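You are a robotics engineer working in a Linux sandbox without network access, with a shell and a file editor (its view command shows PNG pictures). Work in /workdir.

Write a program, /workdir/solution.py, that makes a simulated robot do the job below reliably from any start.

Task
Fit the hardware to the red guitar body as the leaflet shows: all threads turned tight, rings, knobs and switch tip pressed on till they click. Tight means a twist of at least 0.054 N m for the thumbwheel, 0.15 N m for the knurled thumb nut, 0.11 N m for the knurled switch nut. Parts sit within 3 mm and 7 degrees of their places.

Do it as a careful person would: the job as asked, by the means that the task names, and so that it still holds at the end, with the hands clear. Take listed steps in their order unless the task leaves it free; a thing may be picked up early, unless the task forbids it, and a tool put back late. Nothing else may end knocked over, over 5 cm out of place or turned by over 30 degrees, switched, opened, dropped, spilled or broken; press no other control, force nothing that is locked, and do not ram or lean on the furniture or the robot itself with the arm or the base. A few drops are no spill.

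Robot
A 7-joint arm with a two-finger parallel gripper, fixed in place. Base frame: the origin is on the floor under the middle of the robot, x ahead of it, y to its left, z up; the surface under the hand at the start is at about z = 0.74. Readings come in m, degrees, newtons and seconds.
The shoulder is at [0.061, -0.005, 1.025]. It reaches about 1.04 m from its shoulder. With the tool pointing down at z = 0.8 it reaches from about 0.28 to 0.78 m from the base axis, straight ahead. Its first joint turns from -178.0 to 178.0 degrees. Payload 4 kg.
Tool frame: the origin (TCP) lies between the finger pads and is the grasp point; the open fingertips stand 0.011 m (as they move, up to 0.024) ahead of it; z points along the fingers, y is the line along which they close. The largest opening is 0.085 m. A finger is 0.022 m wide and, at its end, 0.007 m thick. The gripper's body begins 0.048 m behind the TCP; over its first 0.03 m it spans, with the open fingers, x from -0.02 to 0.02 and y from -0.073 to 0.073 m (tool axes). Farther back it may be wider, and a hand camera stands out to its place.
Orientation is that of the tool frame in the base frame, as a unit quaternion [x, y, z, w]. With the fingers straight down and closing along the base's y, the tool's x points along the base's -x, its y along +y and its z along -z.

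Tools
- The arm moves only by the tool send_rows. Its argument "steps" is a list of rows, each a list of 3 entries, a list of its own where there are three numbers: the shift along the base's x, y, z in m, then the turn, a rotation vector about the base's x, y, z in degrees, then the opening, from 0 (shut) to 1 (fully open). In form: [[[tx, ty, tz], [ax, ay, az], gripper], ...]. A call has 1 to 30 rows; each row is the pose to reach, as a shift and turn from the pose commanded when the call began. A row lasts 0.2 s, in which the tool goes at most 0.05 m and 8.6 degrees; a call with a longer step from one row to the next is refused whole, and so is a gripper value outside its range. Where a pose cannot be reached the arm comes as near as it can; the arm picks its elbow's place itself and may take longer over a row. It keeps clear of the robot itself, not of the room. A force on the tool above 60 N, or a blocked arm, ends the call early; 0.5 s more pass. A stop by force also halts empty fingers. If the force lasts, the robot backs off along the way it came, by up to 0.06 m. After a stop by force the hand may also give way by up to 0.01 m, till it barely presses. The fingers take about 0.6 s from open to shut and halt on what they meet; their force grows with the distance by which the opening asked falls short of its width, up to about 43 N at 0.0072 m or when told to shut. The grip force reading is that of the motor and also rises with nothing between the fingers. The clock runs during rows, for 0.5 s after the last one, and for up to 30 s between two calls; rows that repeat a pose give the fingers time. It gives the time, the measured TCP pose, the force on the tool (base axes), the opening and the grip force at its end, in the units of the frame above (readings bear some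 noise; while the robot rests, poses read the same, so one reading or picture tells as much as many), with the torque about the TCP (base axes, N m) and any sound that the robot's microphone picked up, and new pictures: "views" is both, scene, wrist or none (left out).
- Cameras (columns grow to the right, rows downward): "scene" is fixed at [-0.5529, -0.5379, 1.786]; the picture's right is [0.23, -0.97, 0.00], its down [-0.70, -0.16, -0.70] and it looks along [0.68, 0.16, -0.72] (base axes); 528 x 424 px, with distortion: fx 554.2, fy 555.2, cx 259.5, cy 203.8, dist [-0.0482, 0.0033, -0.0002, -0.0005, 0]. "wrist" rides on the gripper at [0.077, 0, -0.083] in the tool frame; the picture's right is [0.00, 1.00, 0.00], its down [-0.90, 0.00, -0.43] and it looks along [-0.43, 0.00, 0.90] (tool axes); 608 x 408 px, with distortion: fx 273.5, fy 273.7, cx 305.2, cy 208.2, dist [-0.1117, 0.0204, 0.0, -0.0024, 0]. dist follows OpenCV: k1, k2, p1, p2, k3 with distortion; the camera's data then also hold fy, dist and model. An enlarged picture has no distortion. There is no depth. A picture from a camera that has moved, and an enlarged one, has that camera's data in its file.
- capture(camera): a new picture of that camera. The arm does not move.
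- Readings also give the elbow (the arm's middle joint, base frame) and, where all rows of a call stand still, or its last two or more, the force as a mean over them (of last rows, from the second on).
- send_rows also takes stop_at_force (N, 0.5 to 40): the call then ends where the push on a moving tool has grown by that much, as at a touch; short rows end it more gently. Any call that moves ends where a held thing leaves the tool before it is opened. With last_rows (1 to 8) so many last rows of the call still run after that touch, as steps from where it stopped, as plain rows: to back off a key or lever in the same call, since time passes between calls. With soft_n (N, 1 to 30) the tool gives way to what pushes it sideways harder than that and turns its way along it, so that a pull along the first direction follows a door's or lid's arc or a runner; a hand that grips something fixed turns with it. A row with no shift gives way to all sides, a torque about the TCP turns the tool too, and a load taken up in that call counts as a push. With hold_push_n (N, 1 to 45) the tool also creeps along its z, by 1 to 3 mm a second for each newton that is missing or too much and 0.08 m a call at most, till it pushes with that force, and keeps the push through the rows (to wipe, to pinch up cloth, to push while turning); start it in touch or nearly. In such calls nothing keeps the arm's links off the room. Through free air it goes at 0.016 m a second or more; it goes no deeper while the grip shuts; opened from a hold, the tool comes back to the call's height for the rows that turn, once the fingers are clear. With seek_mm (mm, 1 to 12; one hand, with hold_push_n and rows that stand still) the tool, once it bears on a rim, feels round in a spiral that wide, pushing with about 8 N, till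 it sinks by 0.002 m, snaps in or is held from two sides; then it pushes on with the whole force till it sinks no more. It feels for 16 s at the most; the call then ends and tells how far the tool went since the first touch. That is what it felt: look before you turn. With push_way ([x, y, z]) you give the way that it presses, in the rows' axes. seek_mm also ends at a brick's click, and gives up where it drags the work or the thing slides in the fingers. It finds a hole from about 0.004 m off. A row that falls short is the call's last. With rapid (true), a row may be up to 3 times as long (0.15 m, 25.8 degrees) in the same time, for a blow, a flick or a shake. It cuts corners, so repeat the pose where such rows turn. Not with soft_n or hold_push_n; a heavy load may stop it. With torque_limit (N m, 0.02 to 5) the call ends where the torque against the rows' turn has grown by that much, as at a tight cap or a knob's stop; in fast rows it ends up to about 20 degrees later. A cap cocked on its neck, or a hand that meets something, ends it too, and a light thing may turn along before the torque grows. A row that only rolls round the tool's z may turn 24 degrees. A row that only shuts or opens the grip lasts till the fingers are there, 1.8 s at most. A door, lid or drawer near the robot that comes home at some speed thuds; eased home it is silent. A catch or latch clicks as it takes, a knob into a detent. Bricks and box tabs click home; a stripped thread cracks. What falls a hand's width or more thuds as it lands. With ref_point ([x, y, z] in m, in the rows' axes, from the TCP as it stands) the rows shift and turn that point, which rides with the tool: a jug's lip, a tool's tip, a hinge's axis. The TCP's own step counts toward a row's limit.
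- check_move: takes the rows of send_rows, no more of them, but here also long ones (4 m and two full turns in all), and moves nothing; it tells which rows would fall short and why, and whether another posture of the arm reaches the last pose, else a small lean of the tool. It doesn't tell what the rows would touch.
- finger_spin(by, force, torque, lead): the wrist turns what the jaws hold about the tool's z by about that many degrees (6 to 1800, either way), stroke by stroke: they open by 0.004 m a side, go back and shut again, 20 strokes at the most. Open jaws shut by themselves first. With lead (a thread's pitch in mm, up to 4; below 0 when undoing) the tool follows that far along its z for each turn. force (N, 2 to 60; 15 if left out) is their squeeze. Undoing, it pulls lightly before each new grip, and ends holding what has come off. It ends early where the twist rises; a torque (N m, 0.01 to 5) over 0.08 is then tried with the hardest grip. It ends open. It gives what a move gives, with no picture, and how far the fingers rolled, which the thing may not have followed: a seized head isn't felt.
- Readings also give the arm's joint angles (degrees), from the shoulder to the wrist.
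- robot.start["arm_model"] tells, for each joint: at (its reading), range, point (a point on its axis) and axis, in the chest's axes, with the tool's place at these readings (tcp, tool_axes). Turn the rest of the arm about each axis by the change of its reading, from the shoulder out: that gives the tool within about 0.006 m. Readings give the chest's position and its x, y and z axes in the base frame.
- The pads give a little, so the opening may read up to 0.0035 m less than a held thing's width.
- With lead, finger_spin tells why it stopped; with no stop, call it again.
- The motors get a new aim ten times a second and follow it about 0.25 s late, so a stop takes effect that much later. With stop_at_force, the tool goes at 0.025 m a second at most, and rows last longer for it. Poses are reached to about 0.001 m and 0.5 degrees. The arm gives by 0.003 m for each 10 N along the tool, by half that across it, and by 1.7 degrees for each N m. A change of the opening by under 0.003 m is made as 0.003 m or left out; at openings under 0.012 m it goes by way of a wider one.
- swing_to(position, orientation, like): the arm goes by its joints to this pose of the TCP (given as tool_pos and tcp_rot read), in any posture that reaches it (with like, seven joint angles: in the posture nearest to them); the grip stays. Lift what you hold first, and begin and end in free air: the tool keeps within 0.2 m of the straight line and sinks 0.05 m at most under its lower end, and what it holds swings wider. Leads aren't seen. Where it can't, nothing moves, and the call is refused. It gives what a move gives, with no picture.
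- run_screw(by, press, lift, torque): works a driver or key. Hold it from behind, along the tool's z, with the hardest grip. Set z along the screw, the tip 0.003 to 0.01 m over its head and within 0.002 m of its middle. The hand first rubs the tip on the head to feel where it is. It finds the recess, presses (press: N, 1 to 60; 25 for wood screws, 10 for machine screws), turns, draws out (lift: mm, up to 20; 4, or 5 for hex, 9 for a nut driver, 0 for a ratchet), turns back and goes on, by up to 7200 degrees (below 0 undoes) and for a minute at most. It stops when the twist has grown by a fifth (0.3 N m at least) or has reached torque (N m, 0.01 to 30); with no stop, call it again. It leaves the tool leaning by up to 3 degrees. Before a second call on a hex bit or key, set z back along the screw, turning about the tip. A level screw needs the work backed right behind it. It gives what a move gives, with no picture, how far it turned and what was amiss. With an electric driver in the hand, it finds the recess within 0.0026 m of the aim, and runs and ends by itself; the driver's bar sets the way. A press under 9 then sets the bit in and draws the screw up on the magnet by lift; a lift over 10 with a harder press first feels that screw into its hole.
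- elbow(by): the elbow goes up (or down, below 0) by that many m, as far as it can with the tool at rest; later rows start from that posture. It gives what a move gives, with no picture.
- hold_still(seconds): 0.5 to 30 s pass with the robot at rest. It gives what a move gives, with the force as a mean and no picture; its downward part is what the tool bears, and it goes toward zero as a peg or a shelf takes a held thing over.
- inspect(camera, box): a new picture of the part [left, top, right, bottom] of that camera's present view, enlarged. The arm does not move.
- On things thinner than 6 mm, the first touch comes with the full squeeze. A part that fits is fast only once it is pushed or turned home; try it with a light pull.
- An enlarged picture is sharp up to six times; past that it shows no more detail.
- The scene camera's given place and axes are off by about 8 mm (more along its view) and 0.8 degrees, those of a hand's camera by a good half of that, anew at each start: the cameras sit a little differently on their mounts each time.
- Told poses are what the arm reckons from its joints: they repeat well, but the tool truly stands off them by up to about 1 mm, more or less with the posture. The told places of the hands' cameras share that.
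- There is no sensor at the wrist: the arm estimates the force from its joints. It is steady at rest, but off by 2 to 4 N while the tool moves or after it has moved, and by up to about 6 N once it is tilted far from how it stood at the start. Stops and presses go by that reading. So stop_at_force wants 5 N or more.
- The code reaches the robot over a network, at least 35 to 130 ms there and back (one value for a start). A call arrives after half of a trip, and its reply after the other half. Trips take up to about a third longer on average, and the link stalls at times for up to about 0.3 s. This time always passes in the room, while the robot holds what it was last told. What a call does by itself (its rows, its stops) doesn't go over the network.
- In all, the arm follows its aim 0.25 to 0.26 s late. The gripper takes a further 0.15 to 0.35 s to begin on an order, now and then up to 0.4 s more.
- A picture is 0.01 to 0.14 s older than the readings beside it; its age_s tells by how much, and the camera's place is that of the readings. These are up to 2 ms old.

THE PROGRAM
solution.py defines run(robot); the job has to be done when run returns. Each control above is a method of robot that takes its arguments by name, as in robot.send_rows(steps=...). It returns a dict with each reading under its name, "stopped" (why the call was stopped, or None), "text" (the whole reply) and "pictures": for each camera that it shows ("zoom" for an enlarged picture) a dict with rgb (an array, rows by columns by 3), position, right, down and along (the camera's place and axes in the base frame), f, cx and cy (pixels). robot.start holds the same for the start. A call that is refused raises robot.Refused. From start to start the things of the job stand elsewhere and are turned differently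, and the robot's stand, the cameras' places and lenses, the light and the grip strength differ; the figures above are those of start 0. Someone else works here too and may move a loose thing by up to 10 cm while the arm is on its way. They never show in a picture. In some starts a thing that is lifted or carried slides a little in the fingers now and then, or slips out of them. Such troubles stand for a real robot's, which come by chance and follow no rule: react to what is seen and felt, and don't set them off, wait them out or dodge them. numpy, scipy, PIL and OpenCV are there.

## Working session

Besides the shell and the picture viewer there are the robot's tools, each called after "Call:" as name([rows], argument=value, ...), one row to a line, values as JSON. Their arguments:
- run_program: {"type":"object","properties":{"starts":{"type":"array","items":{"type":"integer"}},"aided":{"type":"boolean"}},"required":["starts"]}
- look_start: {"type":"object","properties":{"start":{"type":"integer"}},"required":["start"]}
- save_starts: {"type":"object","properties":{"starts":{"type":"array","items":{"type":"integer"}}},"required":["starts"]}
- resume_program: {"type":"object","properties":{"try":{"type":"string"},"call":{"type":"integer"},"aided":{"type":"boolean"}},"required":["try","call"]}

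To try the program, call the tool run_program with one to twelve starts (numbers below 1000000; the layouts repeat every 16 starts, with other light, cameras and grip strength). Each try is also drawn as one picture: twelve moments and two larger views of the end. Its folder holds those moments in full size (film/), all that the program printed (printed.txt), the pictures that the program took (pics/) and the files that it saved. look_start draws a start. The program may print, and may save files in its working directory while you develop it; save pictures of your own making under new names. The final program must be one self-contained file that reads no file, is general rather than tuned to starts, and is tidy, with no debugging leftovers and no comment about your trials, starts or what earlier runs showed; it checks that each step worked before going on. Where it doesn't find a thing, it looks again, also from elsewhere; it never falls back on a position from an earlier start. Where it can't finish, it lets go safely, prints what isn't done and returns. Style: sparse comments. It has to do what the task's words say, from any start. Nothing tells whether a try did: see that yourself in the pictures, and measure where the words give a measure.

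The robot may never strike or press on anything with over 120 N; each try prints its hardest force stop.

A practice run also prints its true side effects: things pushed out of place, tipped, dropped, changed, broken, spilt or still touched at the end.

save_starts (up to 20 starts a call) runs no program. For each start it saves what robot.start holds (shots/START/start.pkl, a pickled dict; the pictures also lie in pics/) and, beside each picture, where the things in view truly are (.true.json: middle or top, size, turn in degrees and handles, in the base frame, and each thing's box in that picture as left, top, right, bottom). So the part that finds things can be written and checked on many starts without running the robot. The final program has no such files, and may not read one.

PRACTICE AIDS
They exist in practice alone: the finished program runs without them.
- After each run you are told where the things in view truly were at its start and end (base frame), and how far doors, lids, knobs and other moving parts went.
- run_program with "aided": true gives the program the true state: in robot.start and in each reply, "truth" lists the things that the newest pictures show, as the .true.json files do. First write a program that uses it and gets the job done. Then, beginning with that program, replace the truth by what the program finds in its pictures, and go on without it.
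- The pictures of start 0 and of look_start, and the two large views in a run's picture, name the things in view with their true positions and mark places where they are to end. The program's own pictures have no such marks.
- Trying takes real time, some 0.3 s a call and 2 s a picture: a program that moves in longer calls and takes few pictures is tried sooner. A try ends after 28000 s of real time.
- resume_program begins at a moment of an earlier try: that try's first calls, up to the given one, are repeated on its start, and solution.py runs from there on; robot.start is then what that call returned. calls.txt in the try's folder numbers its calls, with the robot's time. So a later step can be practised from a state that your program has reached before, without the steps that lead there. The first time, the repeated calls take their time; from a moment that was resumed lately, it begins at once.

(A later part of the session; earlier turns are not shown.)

```bash
cd /workdir && cat src/35_kinds.py src/60_hand.py src/70_grips.py
```

```text
def disc(diameter, height, hole):
    return Shape([Solid(circle(diameter), 0, height, step=0.8)], [(circle(hole), height)], 0.8, [(circle(hole), 0)])


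def holes(diameter, places, z):
    return [(circle(diameter, *at), z) for at in places]


GUARD_OUTLINE = np.array([
    (-59, 10), (-56.4, 2.9), (-50.7, -4.7), (-43.6, -10), (-34.3, -13.6), (-22.1, -16.4), (0, -20.4), (20.7, -23.6),
    (37.9, -25.3), (49.3, -25.3), (55.7, -22.9), (59.6, -17.9), (59.4, -10.7), (56.4, -1.4), (50.7, 7.9),
    (43.9, 16.1), (33.6, 20.1), (17.9, 23.1), (0, 24.4), (-22, 24.4), (-42.1, 23.1), (-53.6, 20.7), (-59.6, 16.7)])
GUARD_HOLES = [(-43.8, 12.4), (4.2, -10.6), (44.2, 4.4)]
POLES = [(x, y) for x in (-9, 9) for y in (-25, -15, -5, 5, 15, 25)]
SADDLES = [rounded(5.1, 8.3, 0.5, 0, y) for y in np.arange(-2.5, 3) * 10.5]


def rest(a, b, pegs):
    """A dark plate with stepped pegs."""
    solids = [Solid(rounded(a, b, 0.1), 0, 1.3, foot=False)]
    for x, y, shoulder, pin in pegs:
        solids += [Solid(circle(shoulder, x, y), 1.3, 8, foot=False), Solid(circle(pin, x, y), 8, 13, foot=False)]
    return Shape(solids)


def blue(rgb):
    return rgb[2] > 1.45 * rgb[0]


def red(rgb):
    return (rgb[0] > 1.3 * rgb[1]) & (rgb[1] - rgb[2] < 0.2 * (rgb[0] - rgb[2]))


def orange(rgb):
    return rgb[0] > 1.2 * rgb[1] and rgb[0] > 1.9 * rgb[2]


def golden(rgb):
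    return rgb[0] > 1.5 * rgb[2]


def neutral(rgb):
    return not blue(rgb) and not golden(rgb)


def dark(rgb):
    return neutral(rgb) and rgb.mean() < 135


def pale(rgb):
    return neutral(rgb) and rgb.mean() > 120


class Kind:
    """A sort of thing. Period is the turn after which it looks the same, 0 where it is round."""

    def __init__(self, name, count, shape, period, tint=None, perch=0, reversible=False, lies=0):
        self.name, self.count, self.shape, self.period, self.tint = name, count, shape, period, tint
        self.perch, self.reversible = perch * MM, reversible
        self.corners = np.vstack([solid.corners for solid in shape.solids])
        self.inside = np.vstack([self.corners * (s, s, 1) for s in (1, 0.7, 0.4, 0.1)])
        self.height = self.corners[:, 2].max()
        self.width, self.length = sorted(np.ptp(self.corners[:, :2], axis=0))
        self.middle = frame(UP * self.height / 2)
        self.postures = [np.eye(4), self.resting((-1, 0, 0)), self.resting(-UP)]
        self.preferred = self.postures[lies:] + self.postures[:lies]
        self.lying = self.preferred[0]
        self.radius = np.linalg.norm(carried(self.lying, self.corners)[:, :2], axis=1).max()

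    def resting(self, up):
        """Its pose on the ground over the origin with the given direction of its own upward."""
        pose = frame(rot=rotation(arc(up, UP))) @ inverse(self.middle)
        return lifted(pose, -carried(pose, self.corners)[:, 2].min())

    def tipped(self, lying):
        """A pose from which it falls into a posture, over an edge along its length."""
        return self.resting((about(1, 32) @ lying)[2, :3])

    def plain(self, pose):
        """The one of a pose's look-alikes that has its top up if it can, and its -x side above its +x side."""
        if self.reversible and pose[2, 2] < 0:
            pose = pose @ self.middle @ about(1, 180) @ inverse(self.middle)
        turn = heading(-pose[2])
        return pose @ about(2, turn - wrapped(turn, self.period) if self.period else turn)


WHEEL = Kind("thumbwheel", 2, disc(17.8, 5, 4.6), 0, perch=4, reversible=True)
THUMB_NUT = Kind("thumb nut", 2, disc(20.8, 10, 8.6), 0, reversible=True)
SWITCH_NUT = Kind("switch nut", 1, disc(18.8, 6.5, 12.6), 0, reversible=True)
WASHER = Kind("switch washer", 1, disc(36, 2, 12.8), 0, pale, perch=6, reversible=True)
KNOB = Kind("knob", 4, Shape([Solid(circle(24.85), 0, 12.9, 0.99, 0.8)], step=0.5, under=[(circle(6.6), 0)]), 0)
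TIP = Kind("switch tip", 1, Shape([Solid(circle(9.3), 0, 14.4, step=0.6), Solid(circle(9.3), 14.4, 17.5, 0.57, 0.6, False)],
                                  step=0.6, under=[(circle(4.2), 0)]), 0, orange, lies=1)
PAD = Kind("pad", 2, Shape([Solid(rounded(37.2, 69.1, 3.5), 0.8, 7.8)]), 180, blue, reversible=True)
PICKUP = Kind("pickup", 2, Shape([Solid(rounded(37.7, 69.6, 4), 0.7, 21.5)], holes(4.6, POLES, 22.2), 2.0), 180, neutral)
RING = Kind("ring", 2, Shape([Solid(rounded(47.6, 87.7, 3.2), 0.3, 7)], [(rounded(39.2, 71.2, 3), 7)], 1.5,
                             [(rounded(39.2, 71.2, 3), 0.3)]), 180, pale, reversible=True)
TAILPIECE = Kind("tailpiece", 1, Shape(
    [Solid(rounded(18.4, 103, 9.1), 0, 7.6), Solid(rounded(15.5, 57, 2), 7.6, 14.5, foot=False, top=False)],
    holes(9.1, [(0, -41), (0, 41)], 7.6), 0.7, holes(9.1, [(0, -41), (0, 41)], 0)), 180)
BRIDGE = Kind("bridge", 1, Shape(
    [Solid(rounded(11.9, 87.2, 5.9), 0, 10)] + [Solid(saddle, 10, 12.8, foot=False) for saddle in SADDLES],
    holes(5, [(0, -37), (0, 37)], 10), 0.6, holes(5, [(0, -37), (0, 37)], 0)), 180)
GUARD = Kind("pickguard", 1, Shape([Solid(GUARD_OUTLINE, 0.6, 2.5)], holes(5, GUARD_HOLES, 2.5), 0.5), 360, pale, 8)
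KINDS = [GUARD, RING, PICKUP, PAD, TAILPIECE, BRIDGE, WASHER, THUMB_NUT, SWITCH_NUT, WHEEL, KNOB, TIP]
RESTS = [Kind("strip", 2, rest(23.8, 73.5, [(0, 24.7, 14, 7), (0, -25.3, 10.6, 3)]), 360, dark),
         Kind("plate", 1, rest(78.5, 73.5, [(-27.3, -15, 19, 11), (27, -24.8, 16, 11), (20.4, 24.7, 8.6, 3)]),
              360, dark)]

# ---------------------------------------------------------------- the arm

FULL_OPENING = 0.085
ARM_GIVE = 0.0003


class Hand:
    """Moves the tool and takes pictures with its camera."""

    def __init__(self, robot):
        self.robot, self.reply = robot, robot.start
        self.order = robot.start["grip_width"]
        self.mount = NOMINAL_MOUNT
        self.lens = robot.start["pictures"]["wrist"]
        self.offsets = []
        self.clicked = False
        model = robot.start["arm_model"]
        shoulder, elbow, wrist = (np.array(model["point"][i]) for i in (1, 3, 5))
        self.shoulder = np.r_[model["point"][0][:2], shoulder[2]] + robot.start["chest position"]
        self.links = [np.linalg.norm(v) for v in (elbow - shoulder, wrist - elbow, model["tcp"] - wrist)]

    @property
    def pose(self):
        return frame(self.reply["tool_pos"], Rotation.from_quat(self.reply["tcp_rot"]).as_matrix())

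    @property
    def width(self):
        return self.reply["grip_width"]

    @property
    def flipped(self):
        """Whether the wrist has come to bend the other way, which leaves its last joint little room."""
        return self.reply["joint angles"][5] < 0

    def bearing(self, p):
        return heading(p - self.shoulder)

    def wrist(self, T):
        return T[:3, 3] - self.links[2] * T[:3, 2] - self.shoulder

    def joints(self, T):
        """Joint angles for a pose with the elbow up, or None where it is out of comfortable reach."""
        upper, fore, _ = self.links
        w = self.wrist(T)
        d = np.linalg.norm(w)
        if not 0.27 < d < upper + fore - 0.008 or np.hypot(w[0], w[1]) < 0.17:
            return None
        bend = np.degrees(np.arccos((d * d - upper ** 2 - fore ** 2) / (2 * upper * fore)))
        raised = np.degrees(np.arccos(w[2] / d) - np.arccos((d * d + upper ** 2 - fore ** 2) / (2 * d * upper)))
        R = ((about(2, heading(w)) @ about(1, raised + bend)).T @ T @ about(2, 180))[:3, :3]
        roll, pitch, spin = heading(R[:, 2]), np.degrees(np.arccos(R[2, 2])), heading(R[2] * (-1, 1, 1))
        if abs(roll) > 130 or not 12 < pitch < 111 or abs(spin) > 155:
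            return None
        return [heading(w), raised, 0.0, bend, -roll, pitch, -spin]

    def within_reach(self, T):
        """The pose, drawn toward the shoulder if need be."""
        w = self.wrist(T)
        room = np.sqrt(max((sum(self.links[:2]) - 0.007) ** 2 - w[2] ** 2, 0.01))
        excess = max(0.0, np.hypot(w[0], w[1]) - room)
        return frame(-excess * unit(w * (1, 1, 0))) @ T

    def call(self, control, **arguments):
        """Calls the robot, and listens for a part that snaps home or pops loose."""
        try:
            reply = getattr(self.robot, control)(**arguments)
        except self.robot.Refused as refusal:
            raise Setback(f"the robot refused a call: {refusal}") from None
        for sound in re.findall("snap|pop", str(reply.get("heard"))):
            self.clicked = sound == "snap"
        return reply

    def ask(self, control, **arguments):
        self.reply = self.call(control, **arguments)
        return self.reply["stopped"]

    def rows(self, poses, openings=None):
        now = self.pose
        grips = np.clip(np.divide(openings or [self.order] * len(poses), FULL_OPENING), 0, 1)
        return [[(T[:3, 3] - now[:3, 3]).tolist(), np.degrees(rotvec(T @ inverse(now))).tolist(), float(grip)]
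                for T, grip in zip(poses, grips)]

    def send(self, poses, openings=None, **options):
        return self.ask("send_rows", steps=self.rows(poses, openings), **options)

    def keeps_clear(self, *goals):
        """Whether the arm keeps off the robot's own stand on its way through the poses."""
        poses = self.path([self.pose, *goals])
        try:
            verdict = self.call("check_move", steps=self.rows(poses[::-1][::1 + len(poses) // 8][::-1]))
        except Setback:
            return True
        return "robot's body" not in verdict["text"]

    def line(self, goal, step=0.03, rest=1, **options):
        """Goes straight to a nearby pose."""
        now = self.pose
        shift, turn = goal[:3, 3] - now[:3, 3], rotvec(goal @ inverse(now))
        n = int(min(30 - rest, 1 + max(np.linalg.norm(shift) / step, np.degrees(np.linalg.norm(turn)) / 8)))
        poses = [frame(now[:3, 3] + shift * s, rotation(turn * s) @ now[:3, :3]) for s in np.arange(1, n + 1) / n]
        return self.send(poses + poses[-1:] * rest, **options)

    def settle(self, goal):
        """Goes to a nearby pose and makes up for what the arm falls short of it."""
        self.line(goal, 0.01, rest=3)
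        if not alike(self.pose, goal, 0.0002, 0.23):
            self.line(goal, rest=3)

    def unload(self):
        """Takes back what the arm has given under a push."""
        push = self.reply["wrist_force"][2]
        if push > 3.5:
            self.send([lifted(self.pose, (push - 1.5) * ARM_GIVE)] * 2)

    def lower(self, goal, force=7):
        """Creeps down to a pose till something is touched; tells how far above it the tool is."""
        self.line(goal, 0.001, stop_at_force=force)
        self.unload()
        return self.pose[2, 3] - goal[2, 3]

    def seek(self):
        """Feels round under a light push for the way down."""
        self.send([self.pose] * 10, hold_push_n=9, push_way=[0, 0, -1], seek_mm=3)
        self.unload()

    def press(self, travel):
        """Pushes ever harder, and straight down, till there is a click or the tool has sunk by travel."""
        idle, floor = np.array(self.reply["wrist_force"]), self.pose[2, 3] - travel
        for step in [0.005] + [0.0025] * 12:
            force = np.array(self.reply["wrist_force"])
            if self.clicked or force[2] > 48 or self.pose[2, 3] < floor:
                break
            self.send([frame(np.r_[(force - idle)[:2] * ARM_GIVE / 3, -step]) @ self.pose] * 2)
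        self.unload()
        self.unload()

    def roll(self, poses, opening, **options):
        """Sets the fingers at the first pose, then goes through the others."""
        openings, self.order = [self.order] + [opening] * (len(poses) + 1), opening
        return self.send(poses[:1] + poses + poses[-1:], openings, **options)

    def unwound(self, T):
        """Position, lean and yaw of a pose, the yaw counted the way the wrist can turn."""
        lean = arc(-UP, T[:3, 2])
        bearing = self.bearing(T[:3, 3])
        yaw = bearing + wrapped(heading(rotation(-lean) @ T[:3, 0]) - bearing)
        return np.r_[T[:3, 3], np.degrees(lean[:2]), yaw]

    def path(self, waypoints):
        """Poses a row apart from the first waypoint to the last."""
        states = [self.unwound(T) for T in waypoints]
        poses = [waypoints[0]]
        for a, b in zip(states, states[1:]):
            turn = np.linalg.norm(b[3:5] - a[3:5]) + abs(b[5] - a[5])
            n = int(1 + max(np.linalg.norm(b[:3] - a[:3]) / 0.025, turn / 7.5))
            for s in np.linspace(a, b, n + 1)[1:]:
                lean = rotation(np.radians([s[3], s[4], 0]))
                poses.append(self.within_reach(frame(s[:3], lean @ pointing(s[:3], s[5])[:3, :3])))
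        return poses[:-1] + waypoints[-1:]

    def follow(self, waypoints):
        """Goes through free air by way of the given poses."""
        poses = [self.pose]
        for T in waypoints:
            poses += self.path([poses[-1], T])[1:]
        if abs(self.reply["joint angles"][2]) > 45:
            self.ask("elbow", by=0.3)
        for i in range(1, len(poses), 22):
            rows = self.path([self.pose, poses[i]])[1:] + poses[i + 1:i + 22]
            if self.send(rows) or not alike(self.pose, rows[-1], 0.015, 6):
                raise Setback(f"the arm was held up on its way ({self.reply['stopped'] or 'out of reach'})")

    def swing(self, T):
        """Goes to a pose by the joints, ending with the elbow up."""
        self.ask("swing_to", position=T[:3, 3].tolist(), like=[float(a) for a in self.joints(T)],
                 orientation=Rotation.from_matrix(T[:3, :3]).as_quat().tolist())

    def unflip(self):
        """Swings the wrist back to its usual posture, high above the table."""
        self.line(self.within_reach(lifted(self.pose, TABLE_Z + 0.36 - self.pose[2, 3])))
        bearing = self.bearing(self.pose[:3, 3])
        place = carried(level(np.r_[self.shoulder[:2], TABLE_Z + 0.36], bearing), [0.43, 0, 0])
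        self.line(frame(place, self.pose[:3, :3]))
        self.swing(pointing(place, bearing, 35))

    def open(self, opening):
        self.order = opening
        self.send([self.pose] * 2)

    def wrap(self, picture):
        camera = told_pose(picture)
        tool = camera @ inverse(NOMINAL_MOUNT)
        self.offsets.append(tool[:3, 3] - self.reply["tool_pos"])
        tool[:3, 3] = self.reply["tool_pos"] + (self.offsets[-1] - np.mean(self.offsets, 0)) / 2
        return View(picture, tool @ self.mount, tool, self.width)

    def zoom(self, centre, half):
        """The enlarged picture round a pixel of the hand camera."""
        size = np.array(self.lens["rgb"].shape[1::-1])
        half = np.clip(half, size / 12, size / 2)
        centre = np.clip(centre, half, size - half)
        corners = np.r_[centre - half, centre + half].round()
        return self.call("inspect", camera="wrist", box=[int(c) for c in corners])["pictures"]["zoom"]

    def look(self, points):
        """A view that takes in the given points."""
        uv = View(self.lens, self.pose @ self.mount).project(np.asarray(points))
        return self.wrap(self.zoom((uv.min(0) + uv.max(0)) / 2, np.ptp(uv, axis=0) / 2))

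    def aimed(self, target, distance, yaw, lean):
        """A pose whose camera faces the target, leaning or turned otherwise where the reach asks for it."""
        outward = wrapped(self.bearing(target) - yaw)
        changes = sorted(product(np.linspace(0, 1, 5), range(-30, 56, 5)), key=lambda c: abs(c[1]) + 30 * c[0])
        for share, more in changes:
            T = pointing((0, 0, 0), yaw + share * outward, np.clip(lean + more, -25, 55))
            camera = T @ self.mount
            T[:3, 3] = target - distance * camera[:3, 2] - camera[:3, 3]
            if self.joints(T):
                return T
        raise Setback("the camera cannot be brought there")


# ---------------------------------------------------------------- grips

class Hold:
    """Two opposite faces to pinch (mm): their distance, top, and how far down the pads should and must reach.

    From a final hold the part can be fitted, with the fingers up to slant degrees off its axis.
    """

    def __init__(self, width, top, bite, least, way=None, at=(0, 0), final=True, slant=0):
        self.width, self.top, self.bite, self.least = np.multiply([width, top, bite, least], MM)
        self.way, self.at, self.final, self.slant = way, np.r_[at, 0] * MM, final, slant


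def spread_along(width, top, bite, least, *offsets):
    return [Hold(width, top, bite, least, 0, (0, y), final=False) for y in (0, *offsets, *np.negative(offsets))]


HOLDS = {
    WHEEL: [Hold(18, 5, 5.5, 2.8)],
    THUMB_NUT: [Hold(21, 10, 7.5, 4)],
    SWITCH_NUT: [Hold(19, 6.5, 5.5, 3.5)],
    WASHER: [Hold(36, 2, 6, 1.4, slant=40)],
    KNOB: [Hold(25, 13, 10.5, 6)],
    TIP: [Hold(9.2, 13.6, 10, 7)],
    PAD: [Hold(37.5, 8, 6, 5, 0), Hold(69.5, 8, 6.5, 5, 90, final=False)] + spread_along(37.5, 8, 7, 5, 18),
    PICKUP: [Hold(38, 21.5, 8.2, 7, 0), Hold(70, 21.5, 16, 8, 90, final=False)] + spread_along(38, 21.5, 16, 8, 15),
    RING: [Hold(48, 7, 5.5, 4.5, 0)] + spread_along(48, 7, 6, 3, 24)
    + [Hold(8.3, 7, 6, 3, 90, (0, y), final=False) for y in (-39.7, 39.7)],
    TAILPIECE: [Hold(18.4, 14.5, 12.5, 10, 0), Hold(58.2, 14.5, 6, 5, 90, final=False)]
    + spread_along(18.4, 14.5, 13, 9, 16),
    BRIDGE: [Hold(12, 10, 8, 5, 0)] + spread_along(12, 10, 9, 5, 20, 34),
    GUARD: [Hold(45.5, 2.5, 6, 1.8, 80, (22, -0.8), slant=40), Hold(45.5, 2.5, 6, 1.8, 85, (0, 2), final=False),
            Hold(41, 2.5, 6, 1.8, 85, (-20, 4), final=False)],
}
TUMBLED_HOLDS = {
    (TIP, 1): [Hold(9.2, 9, 8.5, 7, 90, (1, 0), slant=38), Hold(9.2, 9, 8.5, 7, 90, (-1, 0), final=False),
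               Hold(17, 9, 8.5, 7, 0, final=False)],
    (TAILPIECE, 1): spread_along(14.5, 18.4, 13, 6, 16) + [Hold(58.2, 18.4, 14, 6, 90, (6, 0), final=False)]
    + [Hold(7.8, 18.4, 14, 9, 0, (-3.4, y), final=False) for y in (-43, 43)],
    (TAILPIECE, 2): spread_along(18.4, 14.5, 9, 5, 16, 30, 43),
    (BRIDGE, 1): spread_along(12, 11.9, 10, 5, 18, 36),
    (BRIDGE, 2): spread_along(12, 12.8, 9.5, 5, 18, 36),
}
LEANS = (0, 10, 20, 30, 38, 46, 54, 60, 64, -15, -30)
Grip = namedtuple("Grip", "tool held width opening bite risk cost final")


def holds_of(part):
    kind, lies = part.kind, posture(part.pose)
    if (kind, lies) in TUMBLED_HOLDS:
        return TUMBLED_HOLDS[kind, lies]
    if lies == 0:
        return HOLDS[kind]
    width, length, height = kind.width / MM, kind.length / MM, kind.height / MM
    if lies == 2:
        return [Hold(length, height, height - 1.5, height / 2, 90 if kind.period else None, final=False)]
    x = np.clip(12 - height / 2, 1, height / 2 + 3)
    return [Hold(length, width, min(width - 1.5, width / 2 + 10), width / 2 + 2.5, 90, (at, 0), final=False)
            for at in (x, -x)]


def toppling(kind, held, lying):
    """The tool's pose from which a part too long for the jaws, if held by its +y end, falls into a posture."""
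    for turn in (0, 180) if kind in (TAILPIECE, BRIDGE) else ():
        tool = kind.tipped(lying) @ inverse(held @ about(2, turn))
        if tool[2, 2] < -0.42 and carried(tool, 0.018 * UP)[1] > kind.length / 2 - 0.011:
            return tool


def regrips(kind, held, width):
    """How often a part so held must be laid down and taken again, a quarter turn each time."""
    points = np.vstack(hand_points(round(width, 3)))
    for count, lying in enumerate(kind.preferred):
        tool = lying @ inverse(held)
        if tool[2, 2] < -0.42 and carried(tool, points)[:, 2].min() > -0.0045:
            return count + 1
        if toppling(kind, held, lying) is not None:
            return count + 1.2
    return 3


def pinch(base, hold, yaw, lean, roll=0, slide=0.0):
    """The tool pose that puts the pads' lowest corners as far down the hold as they should go."""
    T = pointing((0, 0, 0), yaw, lean)
    slope = np.tan(np.radians(abs(lean) + 0.01))
    side = np.copysign(1, lean)
    corner = carried(T, [-0.011 * side, 0, fingertip(hold.width)])
    back = side * min(0.011 * np.cos(np.radians(lean)), 0.0015 * (1 / slope - slope))
    ahead = about(2, yaw)[:3, 0]
    T[:3, 3] = -corner - (back + slide) * ahead
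    return base @ frame(hold.at + UP * (hold.top - hold.bite), rotation(ahead * np.radians(roll))) @ T


def stances(hold, outward, awkward):
    """Yaws and leans of the tool for a hold, with the skew, roll and slide that make a grip awkward."""
    if hold.way is None:
        yaws, skews, rolls = outward + np.arange(-150, 151, 5 if awkward else 10), [0], [0, 11, -11]
    else:
        yaws, skews, rolls = (hold.way + 90, hold.way - 90), [0, 13, -13, 25, -25, 35, -35], [0, 11, -11, 22, -22, 33, -33]
    if not awkward:
        return product(yaws, LEANS, [0], [0], [0])
    rolls = rolls if hold.top > hold.width / 3 else [0]
    return [*product(yaws, LEANS, skews, rolls, [0]), *product(yaws, (0, 10), skews, rolls, (-0.007, 0.007))]


def grips(part, relief, hand, awkward=False):
    """The ways to take hold of a part where it lies, the best first; awkward ones only if there are no others."""
    kind, down = part.kind, about(0, 180)
    base = part.pose @ inverse(kind.postures[posture(part.pose)])
    outward = hand.bearing(part.middle)
    found = []
    for hold in holds_of(part):
        for yaw, lean, skew, roll, slide in stances(hold, outward - heading(base[:3, 0]), awkward):
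            span = hold.width / np.cos(np.radians(skew)) + 0.022 * np.tan(np.radians(abs(skew)))
            span += hold.top * np.sin(np.radians(abs(roll)))
            tool = pinch(base, hold, yaw + skew, lean, roll, slide)
            if (span > FULL_OPENING - 0.005 or tilt_of(tool) > 65 or abs(tool[2, 1]) > (0.55 if awkward else 0.3)
                    or not hand.joints(lifted(tool, 0.01))):
                continue
            for gap, margin, penalty in ((0.011, 3, 0), (0.008, 2, 1), (0.005, 1, 3)):
                opening = min(span + gap, FULL_OPENING)
                rise = max(0.0, relief.intrusion(tool, (hold.width, opening), margin) + 0.0004)
                bite = hold.bite - rise
                if bite >= hold.least and relief.gap(tool, opening) > (4 * margin - 2) * MM:
                    risk = penalty + 3 * awkward + 4 * (rise / max(hold.bite - hold.least, 0.002)) ** 2
                    # Upright pads ride up on an edge that they barely reach; their corners catch it.
                    ideal = abs(abs(lean) - 25) / 4 if bite < 0.0028 else tilt_of(tool) / 20
                    cost = (risk + ideal + rise / hold.bite + 8 * abs(tool[2, 1]) + (abs(skew) + abs(roll) / 2) / 6
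                            + 40 * np.linalg.norm(hold.at) + 200 * abs(slide)
                            + abs(wrapped(heading(tool[:3, 0]) - outward)) / 120)
                    held = inverse(lifted(pinch(base, hold, yaw, lean, 0, slide), rise)) @ part.pose
                    held = down @ kind.plain(down @ held)
                    final = hold.final and not (skew or roll) and -held[2, 2] > np.cos(np.radians(hold.slant + 0.5))
                    cost += 0 if final else 7 * regrips(kind, held, hold.width)
                    found.append(Grip(lifted(tool, rise), held, hold.width, opening, bite, risk, cost, final))
                    break
    if found or awkward:
        return sorted(found, key=lambda grip: grip.cost)
    return grips(part, relief, hand, awkward=True)


def drags(part, relief, floor, hand):
    """Tool poses with the shut fingertips on a part, and shifts that slide it toward open ground, the best first."""
    kind, points = part.kind, carried(part.pose, part.kind.inside)

    def overlap(shift):
        return np.sum(relief.heights(points + shift, 0) - points[:, 2] > 0.002)

    def crowding(shift):
        uneven = [np.abs(relief.heights(points + shift, margin) - floor).clip(0, 0.01).mean() for margin in (0, 7, 15, 25)]
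        return np.dot(uneven, (3, 1, 1, 1))
    lengths = [0.011] if posture(part.pose) == 1 and not kind.period else [0.011, 0.022, 0.036]
    shifts = [np.r_[way, 0] for length in lengths for way in circle(2 * length, n=18)]
    shifts = [shift for shift in shifts if max(overlap(shift * s) for s in np.linspace(0.1, 1, 10)) <= overlap(0)]
    top = part.middle + UP * (kind.postures[posture(part.pose)] @ kind.middle)[2, 3]
    dx, dy = np.add((6.5, 3), kind.width / MM / 4)
    tools = [pinch(level(top, hand.bearing(top) + yaw), Hold(0, 0, 0, 0, at=at), 0, lean) for lean, at, yaw in product(
        (0, 12, -12, 25, -25), product((0, dx, -dx), (0, dy, -dy)), sorted(range(-150, 151, 15), key=abs))]

    def free(T):
        return hand.joints(lifted(T, 0.01)) and relief.intrusion(T, [0]) < -0.001 and relief.gap(T, 0) > 0.008
    tools = [tool for tool in tools if free(tool)]
    for shift in sorted(shifts, key=crowding):
        for tool in tools:
            if all(free(frame(shift * s) @ tool) for s in (1, 0.67, 0.33)):
                yield tool, shift
                break
```

```bash
cd /workdir && cat dev/devtools.py dev/e10.py dev/e14.py dev/e13.py dev/e16.py dev/truth.py dev/sum.sh dev/mkres.py; cat mk.sh
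```

```text
import pickle, time as _time, traceback as _tb, sys as _sys
LOG=[];VERBOSE=[1];CALLS=[0];FITS=[]
np.set_printoptions(precision=1,suppress=True,linewidth=200)
def keep(tag, view, **k):
    LOG.append(dict(tag=tag,call=CALLS[0],pic=dict(jpg=cv2.imencode('.jpg',np.ascontiguousarray(view.rgb),[cv2.IMWRITE_JPEG_QUALITY,92])[1].tobytes(),f=view.f,cx=view.centre[0],cy=view.centre[1],dist=view.k),camera=view.camera,tool=view.tool,opening=view.opening,**k))
def dump(**k):
    pickle.dump(dict(log=LOG,**k),open('log.pkl','wb'))
KNOWN={'clock','tool_pos','tcp_rot','wrist_force','torque','grip_width','grip_force','joint angles','elbow','chest position','chest axes','stopped','text','pictures','truth','arm_model','stops so far'}
class Traced:
    def __init__(s,r):
        s.r=r;s.start=r.start;s.Refused=r.Refused;s.bench=None
        if 'STATE' in globals():
            s.start=dict(r.start);s.start['arm_model']=STATE['arm_model'];CALLS[0]=STATE['call']
            s.start['pictures']=dict(wrist=dict(STATE['lens'],rgb=np.zeros((408,608,3),np.uint8)))
            if 'tool_pos' not in s.start: s.start.update(STATE['reply'])
    def __getattr__(s,n):
        f=getattr(s.r,n)
        def g(**k):
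            r=f(**k);CALLS[0]+=1
            x={a:v for a,v in r.items() if a not in KNOWN and not a.startswith(('joints allow','stopped in','mean f')) and n!='elbow'}
            if r.get('heard') and n in('inspect','check_move') or r.get('heard') not in(None,'snap','pop'): print('   SOUND',n,r.get('heard'),r['text'][:300])
            if n=='check_move':
                if 'every row' not in r['text']: print('   check',r['text'][:110])
            elif n not in('inspect','elbow') and (VERBOSE[0]>1 or VERBOSE[0] and (r.get('stopped') or x or n not in('send_rows','swing_to') or len(k)>1 and n=='send_rows' and 'torque_limit' not in k and k.get('stop_at_force')!=15)):
                b=s.bench.body if s.bench and s.bench.body is not None else np.eye(4)
                print(f"   #{CALLS[0]} {n[:4]} {' '.join(f'{a[:6]}={v}' for a,v in k.items() if a not in('steps','push_way','position','like','orientation'))} p{carried(inverse(b),r['tool_pos'])*1e3} F{np.array(r['wrist_force'])} w{r['grip_width']*1e3:.1f} j={r['joint angles'][5]:.0f},{r['joint angles'][6]:.0f}",(r['stopped'] or '').replace('stopped in ','').replace('the force on the tool changed by as much as was asked','touch').split(';')[0][:70],x or '')
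            return r
        return g
def rel(b,P):
    Q=inverse(b)@P;return f"{Q[:3,3]*1e3} rot{np.degrees(rotvec(Q))}"
def state(f):
    return dict(call=CALLS[0],arm_model=f.robot.start['arm_model'],lens={k:v for k,v in f.hand.lens.items() if k!='rgb'},reply={k:v for k,v in f.hand.reply.items() if k not in('pictures','truth')},body=f.body,table=f.table,mount=f.hand.mount,leaflet=f.leaflet,order=f.hand.order,offsets=f.hand.offsets,
      parts={g:[(p.kind.name,p.pose,getattr(p,'colour',None),getattr(p,'score',1)) for p in L if p] for g,L in(('loose',f.loose),('fitted',f.fitted),('held',[f.held]))})
def restore(f,S):
    K={k.name:k for k in KINDS+RESTS}
    f.body,f.hand.mount,f.leaflet,f.hand.order,f.hand.offsets=S['body'],S['mount'],S['leaflet'],S['order'],S['offsets']
    f.table=S.get('table',lifted(f.body,-BODY_HEIGHT))
    def mk(n,P,c,s):
        p=Part(K[n],P,[]);p.colour,p.score=c,s;return p
    f.loose,f.fitted,held=([mk(*a) for a in S['parts'][g]] for g in('loose','fitted','held'));f.held=held[0] if held else None
def mark(f,name):
    pickle.dump(state(f),open(f'state_{CALLS[0]}.pkl','wb'));print(f'== {name} at call {CALLS[0]} t={f.hand.reply["clock"]:.0f}')
_look=Hand.look
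def _l(s,p):
    v=_look(s,p);keep('look',v,by=_sys._getframe(3).f_code.co_name);return v
Hand.look=_l
_support=support
def support(views,shape,pose):
    r=_support(views,shape,pose);FITS.append((r,pose));del FITS[:-4];return r
def _wrap(name,show,before=lambda s,a:None):
    g=getattr(Fitter,name)
    def h(s,*a,**k):
        b=before(s,a)
        try: r=g(s,*a,**k)
        except Setback:
            print(f' [{CALLS[0]}] {name} FAILED sup',[round(float(x),2) for x,_ in FITS[-2:]]);raise
        print(f' [{CALLS[0]}] {name}',show(s,a,r,b));return r
    setattr(Fitter,name,h)
_wrap('watch',lambda s,a,r,b:f"{rel(s.table,a[0].pose)} sup {FITS[-1][0]:.2f}")
_wrap('approach',lambda s,a,r,b:f"{a[0].kind.name} final={r.final} risk={r.risk:.1f} cost={r.cost:.1f} tilt={tilt_of(r.tool):.0f} width={r.width*1e3:.0f} open={r.opening*1e3:.0f} held={r.held[:3,3]*1e3}")
_wrap('grasp',lambda s,a,r,b:f"w={s.hand.width*1e3:.1f} g={s.hand.reply['grip_force']:.0f}")
_wrap('set_aside',lambda s,a,r,b:rel(s.body,s.loose[-1].pose))
_wrap('check_body',lambda s,a,r,b:f'{rel(b,s.body)} seen {[(round(float(x),2),rel(b,P)) for x,P in FITS[-3:] if x==max(y for y,_ in FITS[-3:])][:1]}',lambda s,a:s.body)
PATIENCE=4200
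_unflip=Hand.unflip
def _u(s):
    print(' UNFLIP',s.reply['joint angles']);_unflip(s);print(' ->',s.reply['joint angles'])
Hand.unflip=_u
for _n in('scan','hunt'): _wrap(_n,lambda s,a,r,b:f"{np.array(a[1:4])*[1e3,1e3,1]} found {[(p.kind.name,rel(s.table,p.pose),round(float(p.score),2)) for p in s.loose[b:]]}",lambda s,a:len(s.loose))
_wrap('sight_body',lambda s,a,r,b:f"{((inverse(b)@r)[:2,3]*1e3)} sup {FITS[-2][0]:.2f} {FITS[-1][0]:.2f}",lambda s,a:s.body)
_wrap('check_hold',lambda s,a,r,b:f"shift {(s.held.pose-b)[:3,3]*1e3} rot {np.degrees(rotvec(s.held.pose@inverse(b)))} sup {[round(float(x),2) for x,_ in FITS[-3:]]} w={s.hand.width*1e3:.1f}",lambda s,a:s.held.pose.copy())
_wrap('insert',lambda s,a,r,b:'foot '+rel(r,s.hand.pose@s.held.pose))
_press=Hand.press
def _p(s,travel):
    v=VERBOSE[0];VERBOSE[0]=2;print(f' [{CALLS[0]}] press travel {travel*1e3:.1f}');_press(s,travel);VERBOSE[0]=v
Hand.press=_p
_wrap('hindrance',lambda s,a,r,b:r and r.kind.name)
_wrap('take_stock',lambda s,a,r,b:[k.name for k in s.missing])
_wrap('tamp',lambda s,a,r,b:r)
_wrap('tighten',lambda s,a,r,b:f'{r} calls {CALLS[0]-b}',lambda s,a:CALLS[0])
_wrap('sits',lambda s,a,r,b:f"{r} {rel(s.placed.pose,FITS[-1][1])} sup {FITS[-1][0]:.2f}")
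_conf=Hunt.confirmed
def _c(s,poses,sv):
    p=_conf(s,poses,sv);print(f'   suspect n={len(poses)} top={s.merit([s.view],poses[0]):.2f} score={p.score:.2f} at {carried(s.relief.back,p.middle)*1e3} z.up={p.pose[2,2]:.2f}');return p
Hunt.confirmed=_c
_rough=rough_body
def rough_body(v):
    r=_rough(v);print('rough',round(float(r[0]),2));return r
_loc=locate_body
def locate_body(*a,**k):
    r=_loc(*a,**k);print('loc',round(float(r[0]),2),end=' ');return r
_cal=calibrate
def calibrate(*a):
    r=_cal(*a);print('cal',round(r[2]*1e3,2));return r
def run(robot):
    R=Traced(robot);f=Fitter(R);R.bench=f;hand=f.hand
    try:
        if 'STATE' in globals(): restore(f,STATE)
        else:
            f.persist(f.find_body);f.persist(f.survey);print([(p.kind.name,round(float(p.score),2)) for p in f.loose],f.leaflet,'MISSING',[k.name for k in f.missing]);mark(f,'surveyed')
        for job in JOBS[len(f.fitted):globals().get('LIMIT')]:
            print('=====',job.name,job.at)
            f.persist(f.fit,job);mark(f,'done')
    except Exception: _tb.print_exc(file=_sys.stdout)
    try:
        f.withdraw()
        for x in (-.11,.06):
            hand.order=.085;f.travel(hand.aimed(carried(f.body,[x,0,0]),.3,heading(f.body[:3,1]),15));hand.look(carried(f.body,box([x-.1,x+.1],[-.13,.13],[0])))
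    except Exception: _tb.print_exc(file=_sys.stdout)
    dump()
    print(' '*3000);print('FITTED',len(f.fitted))
PATIENCE=4600
ARM=[None,None,0]
_grasp=Fitter.grasp
def _g(s,part,grip):
    if ARM[1] is None: ARM[1]=np.random.default_rng(int(abs(s.robot.start['tool_pos'][0]*1e6)+abs(s.robot.start['tool_pos'][1]*1e4)+globals().get('SEED',0)))
    ARM[0]=None;_grasp(s,part,grip)
    if ARM[1].random()<globals().get('ODDS',.3) and s.hand.reply['clock']<3600: ARM[0]=int(ARM[1].integers(1,30))
Fitter.grasp=_g
_send=Hand.send
def _s(s,poses,openings=None,**o):
    f=s.robot.bench
    if ARM[0] is None or not f.held or o or openings: return _send(s,poses,openings,**o)
    if len(poses)<ARM[0]: ARM[0]-=len(poses);return _send(s,poses)
    k=ARM[0];ARM[0]=None;w=s.width;more=poses[k:k+1] or poses[k-1:k]
    _send(s,poses[:k]+more,[s.order]*max(0,k-2)+[min(w+.006,.085)]*min(3,k+1))
    if s.width<w+.003: _send(s,[s.pose]*2,[min(w+.006,.085)]*2)
    _send(s,[s.pose]*3);ARM[2]+=1
    print('DROP',f.held.kind.name,carried(inverse(f.table),s.pose[:3,3])*1e3,f"t={s.reply['clock']:.0f} w={s.width*1e3:.0f}")
    s.reply['stopped']='the held thing left the tool';return s.reply['stopped']
Hand.send=_s
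TRUTH=[[]]
_zoom=Hand.zoom
def _z(s,centre,half):
    size=np.array(s.lens["rgb"].shape[1::-1]);half=np.clip(half,size/12,size/2);centre=np.clip(centre,half,size-half)
    r=s.robot.inspect(camera="wrist",box=[int(c) for c in np.r_[centre-half,centre+half].round()])
    t=r.get('truth') or [];TRUTH[0]=t.get('things',t) if isinstance(t,dict) else t
    return r["pictures"]["zoom"]
Hand.zoom=_z
_keep=keep
def keep(tag,view,**k): _keep(tag,view,truth=[(t['name'],t['centre'],t['yaw'],t['tilt']) for t in TRUTH[0] if 'centre' in t and 'tilt' in t],**k)
def truth_near(f,kind,p):
    c=[t for t in TRUTH[0] if t['name'].endswith(kind.name) and 'centre' in t]
    if not c: return 'no truth'
    t=min(c,key=lambda t:np.linalg.norm(t['centre']-p))
    return f"true {carried(inverse(f.table),t['centre'])*1e3} tilt {t.get('tilt')} off {np.linalg.norm(t['centre']-p)*1e3:.0f}"
_hunt=Fitter.hunt
def _h(s,kind,x,y,yaw,half=.065):
    LOG.append(dict(tag='hunt',call=CALLS[0],kind=kind.name,at=(x,y,yaw,half),state={k:v for k,v in state(s).items() if k in('body','table','leaflet','parts')}));n=len(s.loose)
    _hunt(s,kind,x,y,yaw,half)
    if len(s.loose)>n: p=s.loose[-1];print(f'  FOUND score {p.score:.2f} tilt {np.degrees(np.arccos(np.clip(p.pose[2,2],-1,1))):.0f}',truth_near(s,kind,p.middle))
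Fitter.hunt=_h
def run(robot):
    global PATIENCE
    R=Traced(robot);f=Fitter(R);R.bench=f;hand=f.hand
    rnd=np.random.default_rng(int(abs(robot.start['tool_pos'][0]*1e6)+abs(robot.start['tool_pos'][1]*1e4)+globals().get('SEED',0)))
    now=lambda:hand.reply['clock']
    def acquire(job):
        for _ in range(10):
            if not f.held:
                part=f.choose(job);f.study(part);target=f.neighbour_to_move(part) or part
                target.hinders=[] if target is part else [(part,.045)]
                f.grasp(target,f.approach(target));part.views=[]
            if f.grip.final and not f.held.hinders:
                f.travel(lifted(hand.pose,.02));f.check_hold();print('  HELD',truth_near(f,job.kind,carried(hand.pose,f.held.middle)));return
            f.failed_grips.append(f.grip.tool);f.set_aside()
        raise Setback('cannot be taken upright')
    def drop(job):
        for _ in range(200):
            mode=rnd.integers(3)
            if mode==0: at=np.array(job.at)+rnd.normal(size=2)*18
            elif mode==1: o=along(BODY_OUTLINE,0,5)[0];at=o[rnd.integers(len(o)),:2]*1e3+rnd.normal(size=2)*8
            else: at=rnd.uniform((-330,-120),(300,100))
            if not(-130<at[1]<110): continue
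            p=carried(f.body,np.r_[at,0]*MM);T=pointing(p,hand.bearing(p)+rnd.uniform(-100,100),rnd.uniform(-10,25));relief=f.relief()
            T[2,3]=TABLE_Z;T=lifted(T,f.headroom(relief,T)+rnd.uniform(0,.03))
            if hand.joints(T) and relief.gap(T,.085,f.load)>.02 and hand.keeps_clear(T): break
        f.travel(T);f.feel_hold();hand.open(min(hand.width+.004,.085));print('DROP',job.kind.name,at,f'from {(T[2,3]-TABLE_Z)*1e3:.0f}')
        f.lost(f.held,'dropped')
    try:
        f.persist(f.find_body);f.persist(f.survey);print('MISSING',[k.name for k in f.missing]);mark(f,'surveyed')
        names=globals().get('NAMES') or ['tailpiece']*3+['bridge']*3+['black pickup']*2+['pad','ring','pickguard','switch washer','thumbwheel','thumb nut','switch nut','switch tip','black knob','gold knob']
        bad=set()
        for name in rnd.permutation(names*2):
            job=next(j for j in JOBS if j.name==name)
            if now()>globals().get('CAP',2400) or job.kind in bad: continue
            print('=====',job.name,job.at);PATIENCE=now()+500;t0=None
            try:
                f.persist(acquire,job);f.persist(lambda:(f.held or acquire(job),drop(job)));t0=now();PATIENCE=t0+700;f.failed_grips=[]
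                f.recover();f.persist(acquire,job);print(f'RESULT ok {name} {now()-t0:.0f}s')
                f.held.hinders=[(f.held,-1)];PATIENCE=now()+500;f.persist(lambda:f.held and f.set_aside());f.failed_grips=[];mark(f,'done')
            except (Defeat,Setback) as e:
                print(f'RESULT FAIL {name} {now()-(t0 or now()):.0f}s',e);bad.add(job.kind);PATIENCE=now()+500;f.withdraw()
    except Exception: _tb.print_exc(file=_sys.stdout)
    dump();print(' '*3000);print('END')
JOBS=[j for j in JOBS if j.kind in(PAD,PICKUP,RING,KNOB)][:-1]
_p2=Hand.press;MODE=[0]
def _pp(s,travel):
    if travel<.005 and MODE[0]: return
    _p2(s,travel)
Hand.press=_pp
_fit=Fitter.fit
def _f(s,job):
    MODE[0]=job.at in((45,0),(-83,-113));_fit(s,job)
Fitter.fit=_f
PATIENCE=1300
TRUTH=[[]]
_zoom=Hand.zoom
def _z(s,centre,half):
    size=np.array(s.lens["rgb"].shape[1::-1]);half=np.clip(half,size/12,size/2);centre=np.clip(centre,half,size-half)
    r=s.call("inspect",camera="wrist",box=[int(c) for c in np.r_[centre-half,centre+half].round()])
    t=r.get('truth') or [];TRUTH[0]=t.get('things',t) if isinstance(t,dict) else t
    return r["pictures"]["zoom"]
Hand.zoom=_z
_keep=keep
def keep(tag,view,**k): _keep(tag,view,truth=[(t['name'],t['centre'],t['yaw'],t['tilt']) for t in TRUTH[0] if 'centre' in t and 'tilt' in t],**k)
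def truth_near(f,kind,p):
    c=[t for t in TRUTH[0] if t['name'].endswith(kind.name) and 'centre' in t]
    if not c: return 'no truth'
    t=min(c,key=lambda t:np.linalg.norm(t['centre']-p))
    return f"true {carried(inverse(f.table),t['centre'])*1e3} tilt {t.get('tilt')} off {np.linalg.norm(t['centre']-p)*1e3:.0f}"
_hunt=Fitter.hunt
def _h(s,kind,x,y,yaw,half=.065):
    LOG.append(dict(tag='hunt',call=CALLS[0],kind=kind.name,at=(x,y,yaw,half),state={k:v for k,v in state(s).items() if k in('body','table','leaflet','parts')}));n=len(s.loose)
    _hunt(s,kind,x,y,yaw,half)
    if len(s.loose)>n: p=s.loose[-1];print(f'  FOUND score {p.score:.2f} tilt {np.degrees(np.arccos(np.clip(p.pose[2,2],-1,1))):.0f}',truth_near(s,kind,p.middle))
Fitter.hunt=_h
#!/bin/bash
# usage: sum.sh RUNPREFIX  -> setbacks per start
for d in /workdir/runs/$1*; do echo "--- $(basename $d) $(grep -c '^== done' $d/printed.txt) done, $(grep '^== ' $d/printed.txt | tail -1 | sed 's/.*t=//') s"
awk '/^=====/{job=$2" "$3" "$4} /^Setback|Error|Defeat:/{print NR": ["job"] "$0} /MISSING/{sub(/.*MISSING/,""); if($0!=" []")print "MISSING"$0}' $d/printed.txt | cut -c1-140 | sed 's/Setback: //' | head -${2:-14}; done
# usage: mkres.py rundir call exp.py  -> solution.py with STATE embedded
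import sys,base64,subprocess
d,c,e=sys.argv[1:4]
b=base64.b64encode(open(f'/workdir/runs/{d}/state_{c}.pkl','rb').read()).decode()
open('/workdir/dev/_state.py','w').write(f"import base64\nSTATE=pickle.loads(base64.b64decode('{b}'))\n")
subprocess.run(['/workdir/mk.sh','dev/devtools.py','dev/_state.py',e])
#!/bin/bash
cd /workdir; cat src/*.py "$@" > solution.py; python3 -c "import ast;ast.parse(open('solution.py').read())"
```

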